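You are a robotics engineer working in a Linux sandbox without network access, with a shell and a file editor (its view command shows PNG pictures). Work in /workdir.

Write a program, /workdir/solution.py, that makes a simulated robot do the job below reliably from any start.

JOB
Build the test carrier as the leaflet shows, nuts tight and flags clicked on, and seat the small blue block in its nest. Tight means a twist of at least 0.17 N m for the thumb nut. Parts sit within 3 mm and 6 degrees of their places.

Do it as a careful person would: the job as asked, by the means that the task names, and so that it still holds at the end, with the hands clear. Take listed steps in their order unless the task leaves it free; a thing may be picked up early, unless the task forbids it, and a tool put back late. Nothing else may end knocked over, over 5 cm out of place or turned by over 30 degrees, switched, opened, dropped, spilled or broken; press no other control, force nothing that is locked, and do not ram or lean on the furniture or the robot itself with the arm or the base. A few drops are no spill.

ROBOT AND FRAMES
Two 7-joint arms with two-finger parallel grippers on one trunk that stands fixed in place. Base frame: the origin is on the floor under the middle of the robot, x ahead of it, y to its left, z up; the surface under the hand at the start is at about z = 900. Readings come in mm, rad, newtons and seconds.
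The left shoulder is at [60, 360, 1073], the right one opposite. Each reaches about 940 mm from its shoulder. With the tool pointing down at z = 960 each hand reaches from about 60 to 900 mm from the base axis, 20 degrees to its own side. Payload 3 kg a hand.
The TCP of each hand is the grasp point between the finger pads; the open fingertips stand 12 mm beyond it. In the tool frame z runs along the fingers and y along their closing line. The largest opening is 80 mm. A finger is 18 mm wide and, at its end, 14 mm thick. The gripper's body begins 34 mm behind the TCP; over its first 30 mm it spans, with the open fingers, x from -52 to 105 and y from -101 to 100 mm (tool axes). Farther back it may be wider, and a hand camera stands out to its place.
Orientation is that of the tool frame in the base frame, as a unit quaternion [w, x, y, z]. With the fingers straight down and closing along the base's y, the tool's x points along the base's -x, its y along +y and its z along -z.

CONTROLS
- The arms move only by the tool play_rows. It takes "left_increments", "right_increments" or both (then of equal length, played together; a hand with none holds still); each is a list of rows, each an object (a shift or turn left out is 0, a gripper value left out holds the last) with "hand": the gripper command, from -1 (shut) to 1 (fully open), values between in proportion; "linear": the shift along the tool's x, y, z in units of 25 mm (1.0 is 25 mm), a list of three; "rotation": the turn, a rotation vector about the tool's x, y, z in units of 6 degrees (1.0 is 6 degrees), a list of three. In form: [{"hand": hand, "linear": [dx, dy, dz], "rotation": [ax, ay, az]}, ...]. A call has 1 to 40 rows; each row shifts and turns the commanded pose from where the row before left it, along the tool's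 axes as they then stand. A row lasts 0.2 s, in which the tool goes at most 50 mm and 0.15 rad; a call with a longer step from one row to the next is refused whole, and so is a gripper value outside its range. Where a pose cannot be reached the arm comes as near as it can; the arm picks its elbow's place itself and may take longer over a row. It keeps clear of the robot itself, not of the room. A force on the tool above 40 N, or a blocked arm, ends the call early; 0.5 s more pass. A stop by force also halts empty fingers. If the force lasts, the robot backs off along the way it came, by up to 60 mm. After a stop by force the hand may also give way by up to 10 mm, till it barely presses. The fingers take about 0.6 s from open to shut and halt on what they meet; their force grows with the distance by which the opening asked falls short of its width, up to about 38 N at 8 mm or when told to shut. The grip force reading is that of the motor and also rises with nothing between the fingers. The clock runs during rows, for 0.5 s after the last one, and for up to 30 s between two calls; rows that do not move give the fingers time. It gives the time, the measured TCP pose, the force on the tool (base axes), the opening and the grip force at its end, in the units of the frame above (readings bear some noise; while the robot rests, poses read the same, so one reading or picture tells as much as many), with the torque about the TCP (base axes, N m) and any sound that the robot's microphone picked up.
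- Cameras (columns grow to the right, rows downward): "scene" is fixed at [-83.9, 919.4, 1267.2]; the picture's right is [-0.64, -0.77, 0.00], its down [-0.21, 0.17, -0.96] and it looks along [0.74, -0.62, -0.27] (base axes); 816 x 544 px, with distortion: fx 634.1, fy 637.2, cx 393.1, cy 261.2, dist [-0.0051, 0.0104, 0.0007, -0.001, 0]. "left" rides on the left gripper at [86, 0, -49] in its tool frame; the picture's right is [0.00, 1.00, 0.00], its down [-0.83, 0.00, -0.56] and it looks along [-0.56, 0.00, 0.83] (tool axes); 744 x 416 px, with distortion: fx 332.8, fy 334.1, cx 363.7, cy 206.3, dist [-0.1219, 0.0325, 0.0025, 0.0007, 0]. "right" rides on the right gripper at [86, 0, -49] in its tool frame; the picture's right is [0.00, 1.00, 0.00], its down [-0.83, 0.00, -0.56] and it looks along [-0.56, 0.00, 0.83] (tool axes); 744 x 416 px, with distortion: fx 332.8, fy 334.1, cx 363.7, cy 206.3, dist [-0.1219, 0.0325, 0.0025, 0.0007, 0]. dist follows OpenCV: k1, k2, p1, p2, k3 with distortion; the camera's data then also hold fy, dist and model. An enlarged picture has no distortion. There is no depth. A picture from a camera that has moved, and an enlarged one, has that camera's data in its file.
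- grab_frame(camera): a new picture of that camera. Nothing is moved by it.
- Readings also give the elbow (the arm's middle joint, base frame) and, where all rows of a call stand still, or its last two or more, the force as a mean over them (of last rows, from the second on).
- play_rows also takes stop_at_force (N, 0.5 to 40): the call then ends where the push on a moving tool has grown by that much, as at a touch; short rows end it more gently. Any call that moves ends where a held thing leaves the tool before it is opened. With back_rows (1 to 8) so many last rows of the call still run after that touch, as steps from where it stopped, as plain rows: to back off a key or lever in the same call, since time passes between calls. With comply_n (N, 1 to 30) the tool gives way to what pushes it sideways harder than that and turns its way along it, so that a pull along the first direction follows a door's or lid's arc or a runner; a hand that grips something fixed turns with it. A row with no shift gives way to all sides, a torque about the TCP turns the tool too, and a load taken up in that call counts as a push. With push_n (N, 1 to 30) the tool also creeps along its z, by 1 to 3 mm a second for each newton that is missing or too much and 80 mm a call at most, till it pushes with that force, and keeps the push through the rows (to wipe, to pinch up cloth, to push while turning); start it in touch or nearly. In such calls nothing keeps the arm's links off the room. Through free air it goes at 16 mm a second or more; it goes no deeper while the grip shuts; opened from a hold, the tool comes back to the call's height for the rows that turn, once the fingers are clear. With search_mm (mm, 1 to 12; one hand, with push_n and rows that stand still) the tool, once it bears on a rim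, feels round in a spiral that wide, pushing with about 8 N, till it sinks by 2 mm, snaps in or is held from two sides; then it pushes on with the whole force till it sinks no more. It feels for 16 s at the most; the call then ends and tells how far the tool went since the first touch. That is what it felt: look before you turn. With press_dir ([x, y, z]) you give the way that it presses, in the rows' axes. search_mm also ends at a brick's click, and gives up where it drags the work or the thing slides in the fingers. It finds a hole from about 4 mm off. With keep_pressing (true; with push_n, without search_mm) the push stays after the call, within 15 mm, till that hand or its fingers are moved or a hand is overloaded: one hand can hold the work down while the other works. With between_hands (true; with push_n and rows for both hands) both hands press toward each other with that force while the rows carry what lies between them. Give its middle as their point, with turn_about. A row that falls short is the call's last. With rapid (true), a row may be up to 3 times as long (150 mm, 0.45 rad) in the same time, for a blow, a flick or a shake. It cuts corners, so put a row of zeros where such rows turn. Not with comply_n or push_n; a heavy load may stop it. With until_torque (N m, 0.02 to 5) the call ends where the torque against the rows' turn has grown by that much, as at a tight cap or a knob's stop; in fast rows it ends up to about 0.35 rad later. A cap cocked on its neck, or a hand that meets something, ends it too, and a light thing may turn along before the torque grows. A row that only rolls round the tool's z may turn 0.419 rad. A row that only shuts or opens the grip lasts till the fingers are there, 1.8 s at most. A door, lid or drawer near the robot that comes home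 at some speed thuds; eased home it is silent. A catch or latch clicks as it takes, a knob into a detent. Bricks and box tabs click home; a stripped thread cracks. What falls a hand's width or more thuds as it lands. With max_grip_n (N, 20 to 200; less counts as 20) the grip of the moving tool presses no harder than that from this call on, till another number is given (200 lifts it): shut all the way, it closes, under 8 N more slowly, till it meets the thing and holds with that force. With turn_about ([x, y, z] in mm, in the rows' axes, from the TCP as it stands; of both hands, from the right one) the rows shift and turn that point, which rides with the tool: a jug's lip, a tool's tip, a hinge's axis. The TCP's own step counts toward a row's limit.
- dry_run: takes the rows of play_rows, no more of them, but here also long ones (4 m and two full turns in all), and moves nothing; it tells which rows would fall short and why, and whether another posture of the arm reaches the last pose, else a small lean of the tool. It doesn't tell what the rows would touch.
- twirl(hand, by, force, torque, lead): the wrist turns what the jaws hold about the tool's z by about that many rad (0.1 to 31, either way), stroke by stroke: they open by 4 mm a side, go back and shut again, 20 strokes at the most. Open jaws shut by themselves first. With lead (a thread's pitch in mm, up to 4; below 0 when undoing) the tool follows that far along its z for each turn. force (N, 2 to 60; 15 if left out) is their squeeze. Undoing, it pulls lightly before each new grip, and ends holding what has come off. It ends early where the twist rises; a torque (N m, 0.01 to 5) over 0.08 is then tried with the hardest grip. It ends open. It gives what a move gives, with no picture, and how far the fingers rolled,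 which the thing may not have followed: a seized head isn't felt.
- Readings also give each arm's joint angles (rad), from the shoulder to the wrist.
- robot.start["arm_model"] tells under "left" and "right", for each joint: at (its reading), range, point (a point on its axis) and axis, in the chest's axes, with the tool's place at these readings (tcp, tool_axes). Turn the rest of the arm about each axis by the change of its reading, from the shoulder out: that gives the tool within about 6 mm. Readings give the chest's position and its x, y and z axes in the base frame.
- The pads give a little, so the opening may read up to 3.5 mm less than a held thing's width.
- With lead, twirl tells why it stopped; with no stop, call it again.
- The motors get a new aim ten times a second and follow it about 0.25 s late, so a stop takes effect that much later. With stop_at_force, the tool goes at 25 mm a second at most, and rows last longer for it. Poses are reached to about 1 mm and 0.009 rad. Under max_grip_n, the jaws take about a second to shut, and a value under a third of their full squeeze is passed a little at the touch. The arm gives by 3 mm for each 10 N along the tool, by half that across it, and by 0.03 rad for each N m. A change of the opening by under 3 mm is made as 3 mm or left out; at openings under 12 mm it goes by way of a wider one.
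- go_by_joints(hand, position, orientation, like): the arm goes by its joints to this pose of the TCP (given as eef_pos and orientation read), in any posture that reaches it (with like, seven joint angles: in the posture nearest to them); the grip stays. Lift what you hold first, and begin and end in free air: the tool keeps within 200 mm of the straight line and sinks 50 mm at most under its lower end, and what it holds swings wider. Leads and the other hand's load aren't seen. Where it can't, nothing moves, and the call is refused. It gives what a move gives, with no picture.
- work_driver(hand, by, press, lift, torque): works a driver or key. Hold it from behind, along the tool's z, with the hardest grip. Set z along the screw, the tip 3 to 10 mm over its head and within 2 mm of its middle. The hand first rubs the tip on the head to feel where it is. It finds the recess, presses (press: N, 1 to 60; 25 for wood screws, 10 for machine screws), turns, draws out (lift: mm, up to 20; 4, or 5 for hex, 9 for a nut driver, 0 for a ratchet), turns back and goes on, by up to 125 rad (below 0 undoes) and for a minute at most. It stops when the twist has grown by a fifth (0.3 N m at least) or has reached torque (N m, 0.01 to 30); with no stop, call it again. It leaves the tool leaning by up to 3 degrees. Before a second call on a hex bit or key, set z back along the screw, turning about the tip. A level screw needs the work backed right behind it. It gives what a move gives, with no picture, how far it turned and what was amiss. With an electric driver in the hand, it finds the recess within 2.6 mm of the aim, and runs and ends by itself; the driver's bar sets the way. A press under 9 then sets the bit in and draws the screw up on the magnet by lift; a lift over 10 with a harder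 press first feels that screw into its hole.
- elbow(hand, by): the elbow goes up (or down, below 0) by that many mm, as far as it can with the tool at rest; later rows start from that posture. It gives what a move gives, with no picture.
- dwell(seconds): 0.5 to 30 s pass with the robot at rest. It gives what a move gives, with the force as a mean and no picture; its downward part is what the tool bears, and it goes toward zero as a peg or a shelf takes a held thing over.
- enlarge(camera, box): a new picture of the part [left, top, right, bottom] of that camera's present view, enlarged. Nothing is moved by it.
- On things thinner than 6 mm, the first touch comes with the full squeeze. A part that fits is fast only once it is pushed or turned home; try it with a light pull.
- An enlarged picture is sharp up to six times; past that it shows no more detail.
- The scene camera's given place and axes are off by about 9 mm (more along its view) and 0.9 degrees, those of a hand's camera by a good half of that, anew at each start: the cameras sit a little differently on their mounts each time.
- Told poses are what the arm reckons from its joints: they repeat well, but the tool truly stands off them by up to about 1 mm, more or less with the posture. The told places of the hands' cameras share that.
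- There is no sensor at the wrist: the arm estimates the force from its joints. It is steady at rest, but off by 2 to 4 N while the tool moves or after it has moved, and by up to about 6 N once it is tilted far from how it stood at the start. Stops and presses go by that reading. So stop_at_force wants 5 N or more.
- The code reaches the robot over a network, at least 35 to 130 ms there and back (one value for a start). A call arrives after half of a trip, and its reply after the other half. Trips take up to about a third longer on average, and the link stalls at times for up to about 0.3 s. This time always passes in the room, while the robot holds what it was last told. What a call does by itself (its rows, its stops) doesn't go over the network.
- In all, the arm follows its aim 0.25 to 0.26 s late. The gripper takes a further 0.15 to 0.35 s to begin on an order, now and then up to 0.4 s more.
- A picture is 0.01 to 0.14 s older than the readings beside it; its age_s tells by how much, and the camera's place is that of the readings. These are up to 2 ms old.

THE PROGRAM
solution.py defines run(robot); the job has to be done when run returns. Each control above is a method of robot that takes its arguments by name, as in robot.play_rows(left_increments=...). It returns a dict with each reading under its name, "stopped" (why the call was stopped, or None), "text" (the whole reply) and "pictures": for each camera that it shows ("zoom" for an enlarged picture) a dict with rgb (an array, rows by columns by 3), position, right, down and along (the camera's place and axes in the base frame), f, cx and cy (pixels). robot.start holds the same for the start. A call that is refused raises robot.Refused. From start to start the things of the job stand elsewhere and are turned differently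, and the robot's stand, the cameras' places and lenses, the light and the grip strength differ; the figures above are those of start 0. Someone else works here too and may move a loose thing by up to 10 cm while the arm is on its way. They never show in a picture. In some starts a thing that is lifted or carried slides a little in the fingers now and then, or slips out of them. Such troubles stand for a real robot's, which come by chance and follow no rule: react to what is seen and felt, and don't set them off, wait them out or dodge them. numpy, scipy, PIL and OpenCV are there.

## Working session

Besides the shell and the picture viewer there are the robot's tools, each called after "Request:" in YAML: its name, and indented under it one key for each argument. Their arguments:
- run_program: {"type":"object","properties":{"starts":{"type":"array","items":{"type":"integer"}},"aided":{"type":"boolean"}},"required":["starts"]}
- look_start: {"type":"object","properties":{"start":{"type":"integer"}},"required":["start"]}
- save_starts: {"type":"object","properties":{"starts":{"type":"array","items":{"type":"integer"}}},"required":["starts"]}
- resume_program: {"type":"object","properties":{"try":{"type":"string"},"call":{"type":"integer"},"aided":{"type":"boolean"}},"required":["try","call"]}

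Start 0 reads:
clock: 0.0
left_eef_pos: [591.9, 307.9, 1233.5]
left_orientation: [0.0, 0.0, 1.0, 0.0]
left_ft_force: [0.0, 0.0, 0.0]
left_wrist_torque: [0.0, 0.0, 0.0]
left_width: 79.9
left_finger_force: 0.1
left_joint angles: [0.068, -0.082, 0.028, 1.747, 0.002, 1.475, 0.096]
left_elbow: [116.0, 353.7, 1395.0]
right_eef_pos: [475.0, -101.0, 1241.7]
right_orientation: [0.0, 0.001, 1.0, 0.0]
right_ft_force: [0.0, 0.0, 0.0]
right_wrist_torque: [0.0, 0.0, 0.0]
right_width: 79.9
right_finger_force: 0.1
right_joint angles: [0.428, -0.222, 0.115, 1.876, 0.024, 1.485, 0.539]
right_elbow: [65.9, -347.1, 1399.0]
chest position: [0.1, -0.1, 1072.9]
chest axes: [[1.0, 0.0, 0.0], [0.0, 1.0, 0.0], [0.0, 0.0, 1.0]]
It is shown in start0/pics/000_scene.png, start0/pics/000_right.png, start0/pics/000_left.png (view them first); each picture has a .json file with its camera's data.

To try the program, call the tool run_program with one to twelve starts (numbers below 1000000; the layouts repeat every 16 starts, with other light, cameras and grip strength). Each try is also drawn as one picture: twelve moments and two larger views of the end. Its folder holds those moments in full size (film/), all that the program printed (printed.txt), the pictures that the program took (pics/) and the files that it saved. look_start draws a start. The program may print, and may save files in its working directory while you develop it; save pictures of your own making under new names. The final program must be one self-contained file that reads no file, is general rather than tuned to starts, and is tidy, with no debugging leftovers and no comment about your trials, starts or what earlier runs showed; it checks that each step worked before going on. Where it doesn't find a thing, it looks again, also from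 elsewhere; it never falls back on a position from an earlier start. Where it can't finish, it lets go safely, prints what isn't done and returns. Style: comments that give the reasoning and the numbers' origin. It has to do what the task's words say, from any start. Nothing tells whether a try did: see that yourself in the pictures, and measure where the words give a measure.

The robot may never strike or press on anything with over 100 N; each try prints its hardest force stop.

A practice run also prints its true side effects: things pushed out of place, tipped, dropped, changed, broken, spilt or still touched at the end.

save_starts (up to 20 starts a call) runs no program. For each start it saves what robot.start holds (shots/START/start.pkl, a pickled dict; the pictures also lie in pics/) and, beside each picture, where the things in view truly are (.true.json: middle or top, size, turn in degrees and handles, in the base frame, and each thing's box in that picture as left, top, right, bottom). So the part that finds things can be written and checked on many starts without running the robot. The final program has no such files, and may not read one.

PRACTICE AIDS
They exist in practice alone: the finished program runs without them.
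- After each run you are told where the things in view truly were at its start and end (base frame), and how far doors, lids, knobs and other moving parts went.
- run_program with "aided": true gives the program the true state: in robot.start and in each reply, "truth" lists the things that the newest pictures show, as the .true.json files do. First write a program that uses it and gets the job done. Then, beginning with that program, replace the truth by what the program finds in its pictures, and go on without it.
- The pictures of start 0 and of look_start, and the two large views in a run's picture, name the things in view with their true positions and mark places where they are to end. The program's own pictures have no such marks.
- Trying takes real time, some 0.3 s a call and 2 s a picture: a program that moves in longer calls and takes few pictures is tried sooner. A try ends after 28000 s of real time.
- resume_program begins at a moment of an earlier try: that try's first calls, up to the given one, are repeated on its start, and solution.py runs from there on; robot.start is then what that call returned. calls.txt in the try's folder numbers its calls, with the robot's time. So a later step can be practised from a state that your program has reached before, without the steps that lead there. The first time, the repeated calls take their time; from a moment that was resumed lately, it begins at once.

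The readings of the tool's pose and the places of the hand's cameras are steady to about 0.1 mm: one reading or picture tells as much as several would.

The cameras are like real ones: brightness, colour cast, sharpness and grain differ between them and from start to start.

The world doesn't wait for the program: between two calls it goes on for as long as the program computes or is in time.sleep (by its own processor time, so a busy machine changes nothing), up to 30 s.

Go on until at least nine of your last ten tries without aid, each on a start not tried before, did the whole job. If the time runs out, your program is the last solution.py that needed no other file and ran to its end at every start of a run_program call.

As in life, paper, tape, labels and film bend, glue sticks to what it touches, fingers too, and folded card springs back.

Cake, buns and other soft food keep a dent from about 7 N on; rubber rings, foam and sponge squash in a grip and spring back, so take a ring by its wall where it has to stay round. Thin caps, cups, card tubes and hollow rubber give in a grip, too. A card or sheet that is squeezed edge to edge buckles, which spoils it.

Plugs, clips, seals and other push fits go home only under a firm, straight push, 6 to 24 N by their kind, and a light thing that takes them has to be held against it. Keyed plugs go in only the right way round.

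```bash
cd /workdir; ls -laR . | head -50; cat start0/pics/*.json; nproc; free -g; python3 -c "import cv2, scipy, numpy; print(cv2.__version__, scipy.__version__, numpy.__version__)"
```

```text
.:
total 16
drwxr-xr-x  4 agent agent 4096 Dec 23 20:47 .
drwxr-xr-x 22 root  root  4096 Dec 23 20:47 ..
drwxr-xr-x  2 agent agent 4096 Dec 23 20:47 pics
drwxr-xr-x  3 agent agent 4096 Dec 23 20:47 start0

./pics:
total 8
drwxr-xr-x 2 agent agent 4096 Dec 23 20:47 .
drwxr-xr-x 4 agent agent 4096 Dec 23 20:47 ..

./start0:
total 12
drwxr-xr-x 3 agent agent 4096 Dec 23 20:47 .
drwxr-xr-x 4 agent agent 4096 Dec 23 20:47 ..
drwxr-xr-x 2 agent agent 4096 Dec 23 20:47 pics

./start0/pics:
total 1436
drwxr-xr-x 2 agent agent   4096 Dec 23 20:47 .
drwxr-xr-x 3 agent agent   4096 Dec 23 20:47 ..
-rw-r--r-- 1 agent agent    271 Jan  1  1970 000_left.json
-rw-r--r-- 1 agent agent 433299 Jan  1  1970 000_left.png
-rw-r--r-- 1 agent agent    272 Jan  1  1970 000_right.json
-rw-r--r-- 1 agent agent 432810 Jan  1  1970 000_right.png
-rw-r--r-- 1 agent agent    273 Jan  1  1970 000_scene.json
-rw-r--r-- 1 agent agent 577813 Jan  1  1970 000_scene.png
{"position": [506.1, 307.1, 1281.2], "right": [-0.0016, 1.0, 0.0012], "down": [0.8276, 0.0007, 0.5613], "along": [0.5613, 0.0019, -0.8276], "f": 332.8, "cx": 363.7, "cy": 206.3, "fy": 334.1, "dist": [-0.1219, 0.0325, 0.0025, 0.0007, 0], "model": "radial", "age_s": 0.042}{"position": [389.7, -101.1, 1290.4], "right": [0.0005, 1.0, 0.0007], "down": [0.8273, -0.0008, 0.5617], "along": [0.5617, 0.0004, -0.8273], "f": 332.8, "cx": 363.7, "cy": 206.3, "fy": 334.1, "dist": [-0.1219, 0.0325, 0.0025, 0.0007, 0], "model": "radial", "age_s": 0.052}{"position": [-83.9, 919.4, 1267.2], "right": [-0.6401, -0.7683, 0.0], "down": [-0.2063, 0.1719, -0.9633], "along":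 [0.74, -0.6166, -0.2686], "f": 634.1, "cx": 393.1, "cy": 261.2, "fy": 637.2, "dist": [-0.0051, 0.0104, 0.0007, -0.001, 0], "model": "radial", "age_s": 0.101}2
               total        used        free      shared  buff/cache   available
Mem:               3           0           3           0           0           3
Swap:              0           0           0
4.12.0 1.16.1 2.3.5
```

View /workdir/start0/pics/000_scene.png

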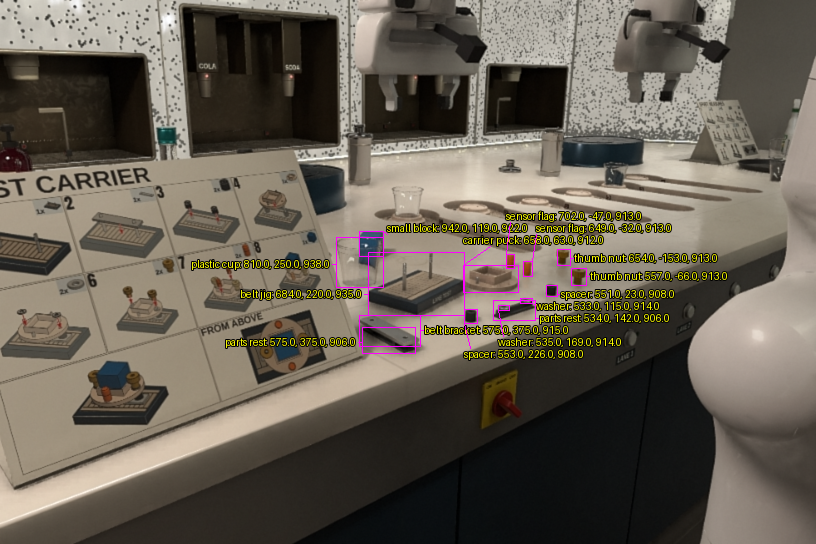

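View /workdir/start0/pics/000_right.png

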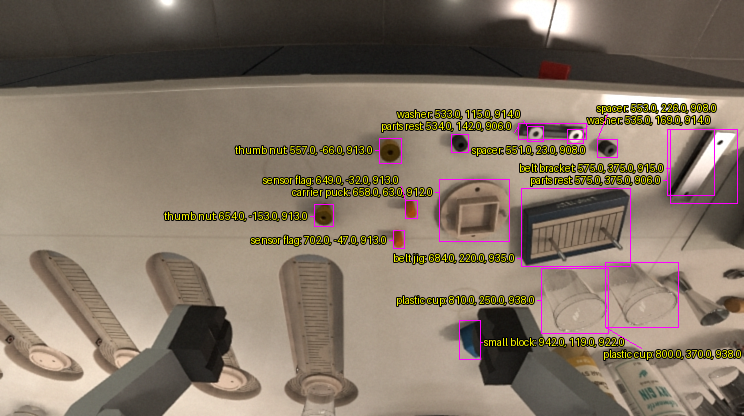

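View /workdir/start0/pics/000_left.png

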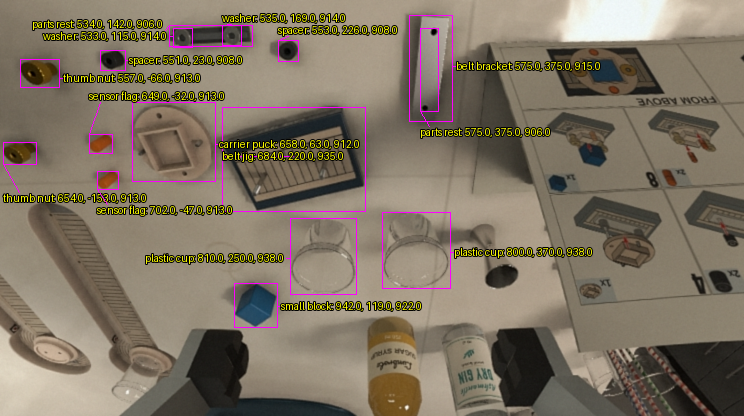

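Request:
save_starts:
  starts: [0,1,2,3,4,5,6,7,8,9,10,11,12,13,14,15]

```text
shots/0: start.pkl, pics/000_scene.true.json, pics/000_right.true.json, pics/000_left.true.json
shots/1: start.pkl, pics/000_scene.true.json, pics/000_right.true.json, pics/000_left.true.json
shots/2: start.pkl, pics/000_scene.true.json, pics/000_right.true.json, pics/000_left.true.json
shots/3: start.pkl, pics/000_scene.true.json, pics/000_right.true.json, pics/000_left.true.json
shots/4: start.pkl, pics/000_scene.true.json, pics/000_right.true.json, pics/000_left.true.json
shots/5: start.pkl, pics/000_scene.true.json, pics/000_right.true.json, pics/000_left.true.json
shots/6: start.pkl, pics/000_scene.true.json, pics/000_right.true.json, pics/000_left.true.json
shots/7: start.pkl, pics/000_scene.true.json, pics/000_right.true.json, pics/000_left.true.json
shots/8: start.pkl, pics/000_scene.true.json, pics/000_right.true.json, pics/000_left.true.json
shots/9: start.pkl, pics/000_scene.true.json, pics/000_right.true.json, pics/000_left.true.json
shots/10: start.pkl, pics/000_scene.true.json, pics/000_right.true.json, pics/000_left.true.json
shots/11: start.pkl, pics/000_scene.true.json, pics/000_right.true.json, pics/000_left.true.json
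shots/12: start.pkl, pics/000_scene.true.json, pics/000_right.true.json, pics/000_left.true.json
shots/13: start.pkl, pics/000_scene.true.json, pics/000_right.true.json, pics/000_left.true.json
shots/14: start.pkl, pics/000_scene.true.json, pics/000_right.true.json, pics/000_left.true.json
shots/15: start.pkl, pics/000_scene.true.json, pics/000_right.true.json, pics/000_left.true.json
```

```bash
cd /workdir; cat > solution.py <<'EOF'
import numpy as np
def run(robot):
    print(robot.start.keys())
    for k,v in robot.start.items():
        if k not in ('pictures',): print(k, v)
    for box in ([0,140,380,490],[0,170,130,290],[110,160,240,280],[220,150,340,270],[0,260,130,380],[100,250,230,370],[190,230,330,330],[190,300,360,410],[40,340,200,450],[350,230,480,340],[450,230,600,340]):
        r=robot.enlarge(camera='scene',box=box)
    print(r['text'])
    print({k:(v if k!='rgb' else v.shape) for k,v in r['pictures']['zoom'].items()})
    for box in ([470,30,744,340],[530,30,690,110],[530,100,744,200],[530,180,744,320],[120,90,230,190],[215,95,370,215],[390,5,470,125],[160,10,310,70],[0,40,130,200]):
        r=robot.enlarge(camera='left',box=box)
EOF
```

```text
(no output)
```

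Request:
run_program:
  starts: [0]
  aided: true

```text
start 0: the program ran to its end; ended at 1 s after 20 calls; force stops 0; side effects: none; picture: runs/002_start0/film.png
truly, at the start (base frame, mm): belt jig middle [684.0, 220.0, 935.0], turned -76.0 degrees; belt bracket middle [575.0, 375.0, 915.0], turned -2.0 degrees; carrier puck middle [658.0, 63.0, 912.0], turned -174.0 degrees; spacer middle [551.0, 23.0, 908.0], turned -44.0 degrees; washer middle [535.0, 169.0, 914.0], turned -91.0 degrees; spacer middle [553.0, 226.0, 908.0], turned 94.0 degrees; washer middle [533.0, 115.0, 914.0], turned -91.0 degrees; small block middle [942.0, 119.0, 922.0], turned -138.0 degrees; thumb nut middle [557.0, -66.0, 913.0], turned -30.0 degrees; sensor flag middle [649.0, -32.0, 913.0], turned 125.0 degrees; thumb nut middle [654.0, -153.0, 913.0], turned 57.0 degrees; sensor flag middle [702.0, -47.0, 913.0], turned -103.0 degrees; parts rest middle [575.0, 375.0, 906.0], turned -2.0 degrees; plastic cup middle [800.0, 370.0, 938.0], turned -90.0 degrees; parts rest middle [534.0, 142.0, 906.0], turned -1.0 degrees; plastic cup middle [810.0, 250.0, 938.0], turned -90.0 degrees
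truly, at the end (base frame, mm): belt jig middle [684.0, 220.0, 935.0], turned -76.0 degrees; belt bracket middle [575.0, 375.0, 915.0], turned -2.0 degrees; carrier puck middle [658.0, 63.0, 912.0], turned -174.0 degrees; spacer middle [551.0, 23.0, 908.0], turned -44.0 degrees; washer middle [535.0, 169.0, 914.0], turned -91.0 degrees; spacer middle [553.0, 226.0, 908.0], turned 94.0 degrees; washer middle [533.0, 115.0, 914.0], turned -91.0 degrees; small block middle [942.0, 119.0, 922.0], turned -138.0 degrees; thumb nut middle [557.0, -66.0, 913.0], turned -30.0 degrees; sensor flag middle [649.0, -32.0, 913.0], turned 125.0 degrees; thumb nut middle [654.0, -153.0, 913.0], turned 57.0 degrees; sensor flag middle [702.0, -47.0, 913.0], turned -103.0 degrees; parts rest middle [575.0, 375.0, 906.0], turned -2.0 degrees; plastic cup middle [800.0, 370.0, 938.0], turned -90.0 degrees; parts rest middle [534.0, 142.0, 906.0], turned -1.0 degrees; plastic cup middle [810.0, 250.0, 938.0], turned -90.0 degrees
size': [15.0, 15.0, 26.0], 'yaw': -103.0, 'tilt': 0, 'foot_top_z': [900.0, 926.0]}, {'name': 'parts rest', 'centre': [575.0, 375.0, 906.0], 'size': [100.0, 20.0, 13.0], 'yaw': -2.0, 'tilt': 0, 'foot_top_z': [900.0, 913.0]}, {'name': 'plastic cup', 'centre': [800.0, 370.0, 938.0], 'size': [82.0, 80.0, 75.0], 'yaw': -90.0, 'tilt': 0, 'foot_top_z': [900.0, 975.0]}, {'name': 'parts rest', 'centre': [534.0, 142.0, 906.0], 'size': [16.0, 85.0, 13.0], 'yaw': -1.0, 'tilt': 0, 'foot_top_z': [900.0, 913.0]}, {'name': 'plastic cup', 'centre': [810.0, 250.0, 938.0], 'size': [82.0, 80.0, 75.0], 'yaw': -90.0, 'tilt': 0, 'foot_top_z': [900.0, 975.0]}]
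arm_model {'left': {'at': [0.06842, -0.08186, 0.02758, 1.74777, 0.00244, 1.4755, 0.09547], 'range': [[-2.86234, 2.86234], [-1.72788, 1.72788], [-2.86234, 2.86234], [0.10472, 3.03687], [-2.86234, 2.86234], [-0.57596, 3.12414], [-3.64774, 2.07694]], 'point': [[60.0, 360.0, 0.0], [60.0, 360.0, 0.0], [34.2, 361.8, 314.9], [116.1, 353.9, 321.7], [504.4, 316.5, 367.4], [504.4, 316.5, 367.4], [592.0, 308.1, 260.4]], 'axis': [[0.0, 0.0, -1.0], [0.0683, 0.9977, 0.0], [0.0816, -0.0056, -0.9967], [0.0956, 0.9954, 0.0022], [-0.9909, 0.095, 0.0949], [0.0954, 0.9954, -0.0003], [-0.0002, 0.0003, 1.0]], 'slides': [False, False, False, False, False, False, False], 'tcp': [592.0, 308.0, 160.4], 'tool_axes': [[-1.0, 0.0001, -0.0002], [0.0001, 1.0, -0.0003], [0.0002, -0.0003, -1.0]]}, 'right': {'at': [0.42761, -0.22131, 0.11432, 1.87605, 0.02443, 1.48545, 0.53931], 'range': [[-2.86234, 2.86234], [-1.72788, 1.72788], [-2.86234, 2.86234], [0.10472, 3.03687], [-2.86234, 2.86234], [-0.57596, 3.12414], [-3.64774, 2.07694]], 'point': [[60.0, -360.0, 0.0], [60.0, -360.0, 0.0], [-3.1, -388.8, 308.3], [65.7, -347.0, 326.3], [399.5, -145.9, 375.7], [399.5, -145.9, 375.7], [475.1, -101.0, 268.7]], 'axis': [[0.0, 0.0, 1.0], [-0.4146, 0.91, 0.0], [-0.1998, -0.091, 0.9756], [-0.5132, 0.8579, -0.025], [0.8561, 0.5097, -0.0853], [-0.5116, 0.8592, -0.0008], [0.0003, -0.0007, -1.0]], 'slides': [False, False, False, False, False, False, False], 'tcp': [475.2, -101.1, 168.7], 'tool_axes': [[-1.0, 0.0022, -0.0003], [0.0022, 1.0, -0.0007], [0.0003, -0.0007, -1.0]]}}
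4.95 times; it has an f, cx and cy of its own
{'position': array([ -83.9,  919.4, 1267.2]), 'right': array([-0.6401, -0.7683,  0.    ]), 'down': array([-0.2063,  0.1719, -0.9633]), 'along': array([ 0.74  , -0.6166, -0.2686]), 'f': 3136.6, 'cx': -245.3, 'cy': 153.9, 'age_s': 0.072, 'rgb': (542, 816, 3)}
```

```bash
cd /workdir; ls -R runs/002_start0; cat runs/002_start0/printed.txt | cut -c1-3500; cat runs/002_start0/calls.txt; ls shots/0 shots/0/pics; cat shots/0/pics/000_left.true.json
```

```text
runs/002_start0:
calls.txt
film
film.png
pics
printed.txt
solution.py

runs/002_start0/film:
00_0s.png
01_0s.png
02_0s.png
03_0s.png
04_0s.png
05_0s.png
06_1s.png
07_1s.png
08_1s.png
09_1s.png
10_1s.png
11_1s.png

runs/002_start0/pics:
000_left.json
000_left.png
000_right.json
000_right.png
000_scene.json
000_scene.png
001_zoom.json
001_zoom.png
002_zoom.json
002_zoom.png
003_zoom.json
003_zoom.png
004_zoom.json
004_zoom.png
005_zoom.json
005_zoom.png
006_zoom.json
006_zoom.png
007_zoom.json
007_zoom.png
008_zoom.json
008_zoom.png
009_zoom.json
009_zoom.png
010_zoom.json
010_zoom.png
011_zoom.json
011_zoom.png
012_zoom.json
012_zoom.png
013_zoom.json
013_zoom.png
014_zoom.json
014_zoom.png
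015_zoom.json
015_zoom.png
016_zoom.json
016_zoom.png
017_zoom.json
017_zoom.png
018_zoom.json
018_zoom.png
019_zoom.json
019_zoom.png
020_zoom.json
020_zoom.png
dict_keys(['stopped', 'text', 'clock', 'left_eef_pos', 'left_orientation', 'left_ft_force', 'left_wrist_torque', 'left_width', 'left_finger_force', 'left_joint angles', 'left_elbow', 'right_eef_pos', 'right_orientation', 'right_ft_force', 'right_wrist_torque', 'right_width', 'right_finger_force', 'right_joint angles', 'right_elbow', 'chest position', 'chest axes', 'truth', 'pictures', 'arm_model'])
stopped None
text clock: 0.0
left_eef_pos: [591.9, 307.9, 1233.5]
left_orientation: [0.0, 0.0, 1.0, 0.0]
left_ft_force: [0.0, 0.0, 0.0]
left_wrist_torque: [0.0, 0.0, 0.0]
left_width: 79.9
left_finger_force: 0.1
left_joint angles: [0.068, -0.082, 0.028, 1.747, 0.002, 1.475, 0.096]
left_elbow: [116.0, 353.7, 1395.0]
right_eef_pos: [475.0, -101.0, 1241.7]
right_orientation: [0.0, 0.001, 1.0, 0.0]
right_ft_force: [0.0, 0.0, 0.0]
right_wrist_torque: [0.0, 0.0, 0.0]
right_width: 79.9
right_finger_force: 0.1
right_joint angles: [0.428, -0.222, 0.115, 1.876, 0.024, 1.485, 0.539]
right_elbow: [65.9, -347.1, 1399.0]
chest position: [0.1, -0.1, 1072.9]
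chest axes: [[1.0, 0.0, 0.0], [0.0, 1.0, 0.0], [0.0, 0.0, 1.0]]
clock 0.0
left_eef_pos [591.9, 307.9, 1233.5]
left_orientation [0.0, 0.0, 1.0, 0.0]
left_ft_force [0.0, 0.0, 0.0]
left_wrist_torque [0.0, 0.0, 0.0]
left_width 79.9
left_finger_force 0.1
left_joint angles [0.068, -0.082, 0.028, 1.747, 0.002, 1.475, 0.096]
left_elbow [116.0, 353.7, 1395.0]
right_eef_pos [475.0, -101.0, 1241.7]
right_orientation [0.0, 0.001, 1.0, 0.0]
right_ft_force [0.0, 0.0, 0.0]
right_wrist_torque [0.0, 0.0, 0.0]
right_width 79.9
right_finger_force 0.1
right_joint angles [0.428, -0.222, 0.115, 1.876, 0.024, 1.485, 0.539]
right_elbow [65.9, -347.1, 1399.0]
chest position [0.1, -0.1, 1072.9]
chest axes [[1.0, 0.0, 0.0], [0.0, 1.0, 0.0], [0.0, 0.0, 1.0]]
truth [{'name': 'belt jig', 'centre': [684.0, 220.0, 935.0], 'size': [150.0, 100.0, 71.0], 'yaw': -76.0, 'tilt': 0, 'foot_top_z': [900.0, 971.0]}, {'name': 'belt bracket', 'centre': [575.0, 375.0, 915.0], 'size': [108.0, 28.0, 5.0], 'yaw': -2.0, 'tilt': 0, 'foot_top_z': [913.0, 918.0]}, {'name': 'carrier puck', 'centre': [658.0, 63.0, 912.0], 'size': [101.0, 101.0, 24.0], 'yaw': -174.0, 'tilt': 0, 'foot_top_z': [900.0, 924.0]}, {'name': 'spacer', 'centre': [551.0, 23.0, 908.0], 'size': [18.0, 17.0, 16.0], 'yaw': -44.0, 'tilt': 0, 'foot_top_z': [900.0, 916.0]}, {'name': 'washer', 'centre': [535.0, 169.0, 914.0], 'size': [18.0, 17.0, 3.0], 'yaw': -91.0, 'tilt': 0, 'foot_top_z': [913.0, 916.0]}, {'name': 'spacer', 'centre': [553.0, 226.0, 908.0], 'size': [18.0, 17.0, 16.0], 'yaw': 94.0, 'tilt': 0, 'foot_top_z': [900.0, 916.0]}, {'name': 'washer', 'centre': [533.0, 115.0, 914.0], 'size': [18.0, 17.0, 3.0], 'yaw': -91.0, 'tilt': 0, 'foot_top_z': [913.0, 916.0]}, {'name': 'small block', 'centre': [942.0, 119.0, 922.0], 'size': [45.0, 45.0, 45.0], 'yaw':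 -138.0, 'tilt': 0, 'foot_top_z': [900.0, 945.0]}, {'name': 'thumb nut', 'centre': [557.0, -66.0, 913.0], 'size': [25.0, 24.0, 27.0], 'yaw': -30.0, 'tilt': 0, 'foot_top_z': [900.0, 927.0]}, {'name': 'sensor flag', 'centre': [649.0, -32.0, 913.0], 'size': [15.0, 15.0, 26.0], 'yaw': 125.0, 'tilt': 0, 'foot_top_z': [900.0, 926.0]}, {'name': 'thumb nut', 'centre': [654.0, -153.0, 913.0], 'size': [25.0, 24.0, 27.0], 'yaw': 57.0, 'tilt': 0, 'foot_top_z': [900.0, 927.0]}, {'name': 'sensor flag', 'centre': [702.0, -47.0, 913.0], 'size': [15.0, 15.0, 26.0], 'yaw': -103.0, 'tilt': 0, 'foot_top_z': [900.0, 926.0]}, {'name': 'parts rest', 'centre': [575.0, 375.0, 906.0], 'size': [100.0, 20.0, 13.0], 'yaw': -2.0, 'tilt': 0, 'foot_top_z': [900.0, 913.0]}, {'name': 'plastic cup', 'centre': [800.0, 370.0, 938.0], 'size': [82.0, 80.0, 75.0], 'yaw': -90.0, 'tilt': 0, 'foot_top_z': [900.0, 975.0]}, {'name': 'parts rest', 'centre': [534.0, 142.0, 906.0], 'size': [16.0, 85.0, 13.0], 'yaw': -1.0, 'tilt': 0, 'foot_top_z': [900.0, 913.0]}, {'name': 'plastic cup', 'centre': [810.0, 250.0, 938.0], 'size': [82.0, 80.0, 75.0], 'yaw': -90.0, 'tilt': 0, 'foot_top_z': [900.0, 975.0]}]
arm_model {'left': {'at': [0.06842, -0.08186, 0.02758, 1.74777, 0.00244, 1.4755, 0.09547], 'range': [[-2.86234, 2.86234], [-1.72788, 1.72788], [-2.86234, 2.86234], [0.10472, 3.03687], [-2.86234, 2.86234], [-0.57596, 3.12414], [-3.64774, 2.07694]], 'point': [[60.0, 360.0, 0.0], [60.0, 360.0, 0.0], [34.2, 361.8, 314.9], [116.1, 353.9, 321.7], [504.4, 316.5, 367.4], [504.4, 316.5, 367.4], [592.0, 308.1, 260.4]], 'axis': [[0.0, 0.0, -1.0], [0.0683, 0.9977, 0.0], [0.0816, -0.0056, -0.9967], [0.0956, 0.9954, 0.0022], [-0.9909, 0.095, 0.0949], [0.0954, 0.9954, -0.0003], [-0.0002, 0.0003, 1.0]], 'slides': [False, False, False, False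, False, False, False], 'tcp': [592.0, 308.0, 160.4], 'tool_axes': [[-1.0, 0.0001, -0.0002], [0.0001, 1.0, -0.0003], [0.0002, -0.0003, -1.0]]}, 'right': {'at': [0.42761, -0.22131, 0.11432, 1.87605, 0.02443, 1.48545, 0.53931], 'range': [[-2.86234, 2.86234], [-1.72788, 1.72788], [-2.86234, 2.86234], [0.10472, 3.03687], [-2.86234, 2.86234], [-0.57596, 3.12414], [-3.64774, 2.07694]], 'point': [[60.0, -360.0, 0.0], [60.0, -360.0, 0.0], [-3.1, -388.8, 308.3], [65.7, -347.0, 326.3], [399.5, -145.9, 375.7], [399.5, -145.9, 375.7], [475.1, -101.0, 268.7]], 'axis': [[0.0, 0.0, 1.0], [-0.4146, 0.91, 0.0], [-0.1998, -0.091, 0.9756], [-0.5132, 0.8579, -0.025], [0.8561, 0.5097, -0.0853], [-0.5116, 0.8592, -0.0008], [0.0003, -0.0007, -1.0]], 'slides': [False, False, False, False, False, False, False], 'tcp': [475.2, -101.1, 168.7], 'tool_axes': [[-1.0, 0.0022, -0.0003], [0.0022, 1.0, -0.0007], [0.0003, -0.0007, -1.0]]}}
4.95 times; it has an f, cx and cy of its own
{'position': array([ -83.9,  919.4, 1267.2]), 'right': array([-0.6401, -0.7683,  0.    ]), 'down': array([-0.2063,  0.1719, -0.9633]), 'along': array([ 0.74  , -0.6166, -0.2686]), 'f': 3136.6, 'cx': -245.3, 'cy': 153.9, 'age_s': 0.072, 'rgb': (542, 816, 3)}
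1 0.1 s enlarge
2 0.1 s enlarge
3 0.2 s enlarge
4 0.3 s enlarge
5 0.4 s enlarge
6 0.4 s enlarge
7 0.5 s enlarge
8 0.6 s enlarge
9 0.6 s enlarge
10 0.7 s enlarge
11 0.8 s enlarge
12 0.8 s enlarge
13 0.9 s enlarge
14 1.0 s enlarge
15 1.1 s enlarge
16 1.1 s enlarge
17 1.2 s enlarge
18 1.2 s enlarge
19 1.3 s enlarge
20 1.4 s enlarge
shots/0:
pics
start.pkl

shots/0/pics:
000_left.json
000_left.png
000_left.true.json
000_right.json
000_right.png
000_right.true.json
000_scene.json
000_scene.png
000_scene.true.json
{"time_s": 0.0, "things": [{"name": "belt jig", "centre": [684.0, 220.0, 935.0], "size": [150.0, 100.0, 71.0], "yaw": -76.0, "tilt": 0, "foot_top_z": [900.0, 971.0], "box": [222, 107, 365, 211]}, {"name": "belt bracket", "centre": [575.0, 375.0, 915.0], "size": [108.0, 28.0, 5.0], "yaw": -2.0, "tilt": 0, "foot_top_z": [913.0, 918.0], "box": [409, 15, 452, 121]}, {"name": "carrier puck", "centre": [658.0, 63.0, 912.0], "size": [101.0, 101.0, 24.0], "yaw": -174.0, "tilt": 0, "foot_top_z": [900.0, 924.0], "box": [132, 102, 215, 181]}, {"name": "spacer", "centre": [551.0, 23.0, 908.0], "size": [18.0, 17.0, 16.0], "yaw": -44.0, "tilt": 0, "foot_top_z": [900.0, 916.0], "box": [100, 50, 125, 70]}, {"name": "washer", "centre": [535.0, 169.0, 914.0], "size": [18.0, 17.0, 3.0], "yaw": -91.0, "tilt": 0, "foot_top_z": [913.0, 916.0], "box": [222, 25, 241, 45]}, {"name": "spacer", "centre": [553.0, 226.0, 908.0], "size": [18.0, 17.0, 16.0], "yaw": 94.0, "tilt": 0, "foot_top_z": [900.0, 916.0], "box": [278, 40, 298, 61]}, {"name": "washer", "centre": [533.0, 115.0, 914.0], "size": [18.0, 17.0, 3.0], "yaw": -91.0, "tilt": 0, "foot_top_z": [913.0, 916.0], "box": [173, 28, 192, 47]}, {"name": "small block", "centre": [942.0, 119.0, 922.0], "size": [45.0, 45.0, 45.0], "yaw": -138.0, "tilt":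 0, "foot_top_z": [900.0, 945.0], "box": [234, 283, 277, 327]}, {"name": "thumb nut", "centre": [557.0, -66.0, 913.0], "size": [25.0, 24.0, 27.0], "yaw": -30.0, "tilt": 0, "foot_top_z": [900.0, 927.0], "box": [20, 59, 59, 87]}, {"name": "sensor flag", "centre": [649.0, -32.0, 913.0], "size": [15.0, 15.0, 26.0], "yaw": 125.0, "tilt": 0, "foot_top_z": [900.0, 926.0], "box": [89, 134, 112, 153]}, {"name": "thumb nut", "centre": [654.0, -153.0, 913.0], "size": [25.0, 24.0, 27.0], "yaw": 57.0, "tilt": 0, "foot_top_z": [900.0, 927.0], "box": [3, 142, 36, 164]}, {"name": "sensor flag", "centre": [702.0, -47.0, 913.0], "size": [15.0, 15.0, 26.0], "yaw": -103.0, "tilt": 0, "foot_top_z": [900.0, 926.0], "box": [97, 171, 118, 189]}, {"name": "parts rest", "centre": [575.0, 375.0, 906.0], "size": [100.0, 20.0, 13.0], "yaw": -2.0, "tilt": 0, "foot_top_z": [900.0, 913.0], "box": [420, 28, 438, 111]}, {"name": "plastic cup", "centre": [800.0, 370.0, 938.0], "size": [82.0, 80.0, 75.0], "yaw": -90.0, "tilt": 0, "foot_top_z": [900.0, 975.0], "box": [382, 212, 450, 288]}, {"name": "parts rest", "centre": [534.0, 142.0, 906.0], "size": [16.0, 85.0, 13.0], "yaw": -1.0, "tilt": 0, "foot_top_z": [900.0, 913.0], "box": [169, 25, 252, 46]}, {"name": "plastic cup", "centre": [810.0, 250.0, 938.0], "size": [82.0, 80.0, 75.0], "yaw": -90.0, "tilt": 0, "foot_top_z": [900.0, 975.0], "box": [290, 218, 356, 294]}]}
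```

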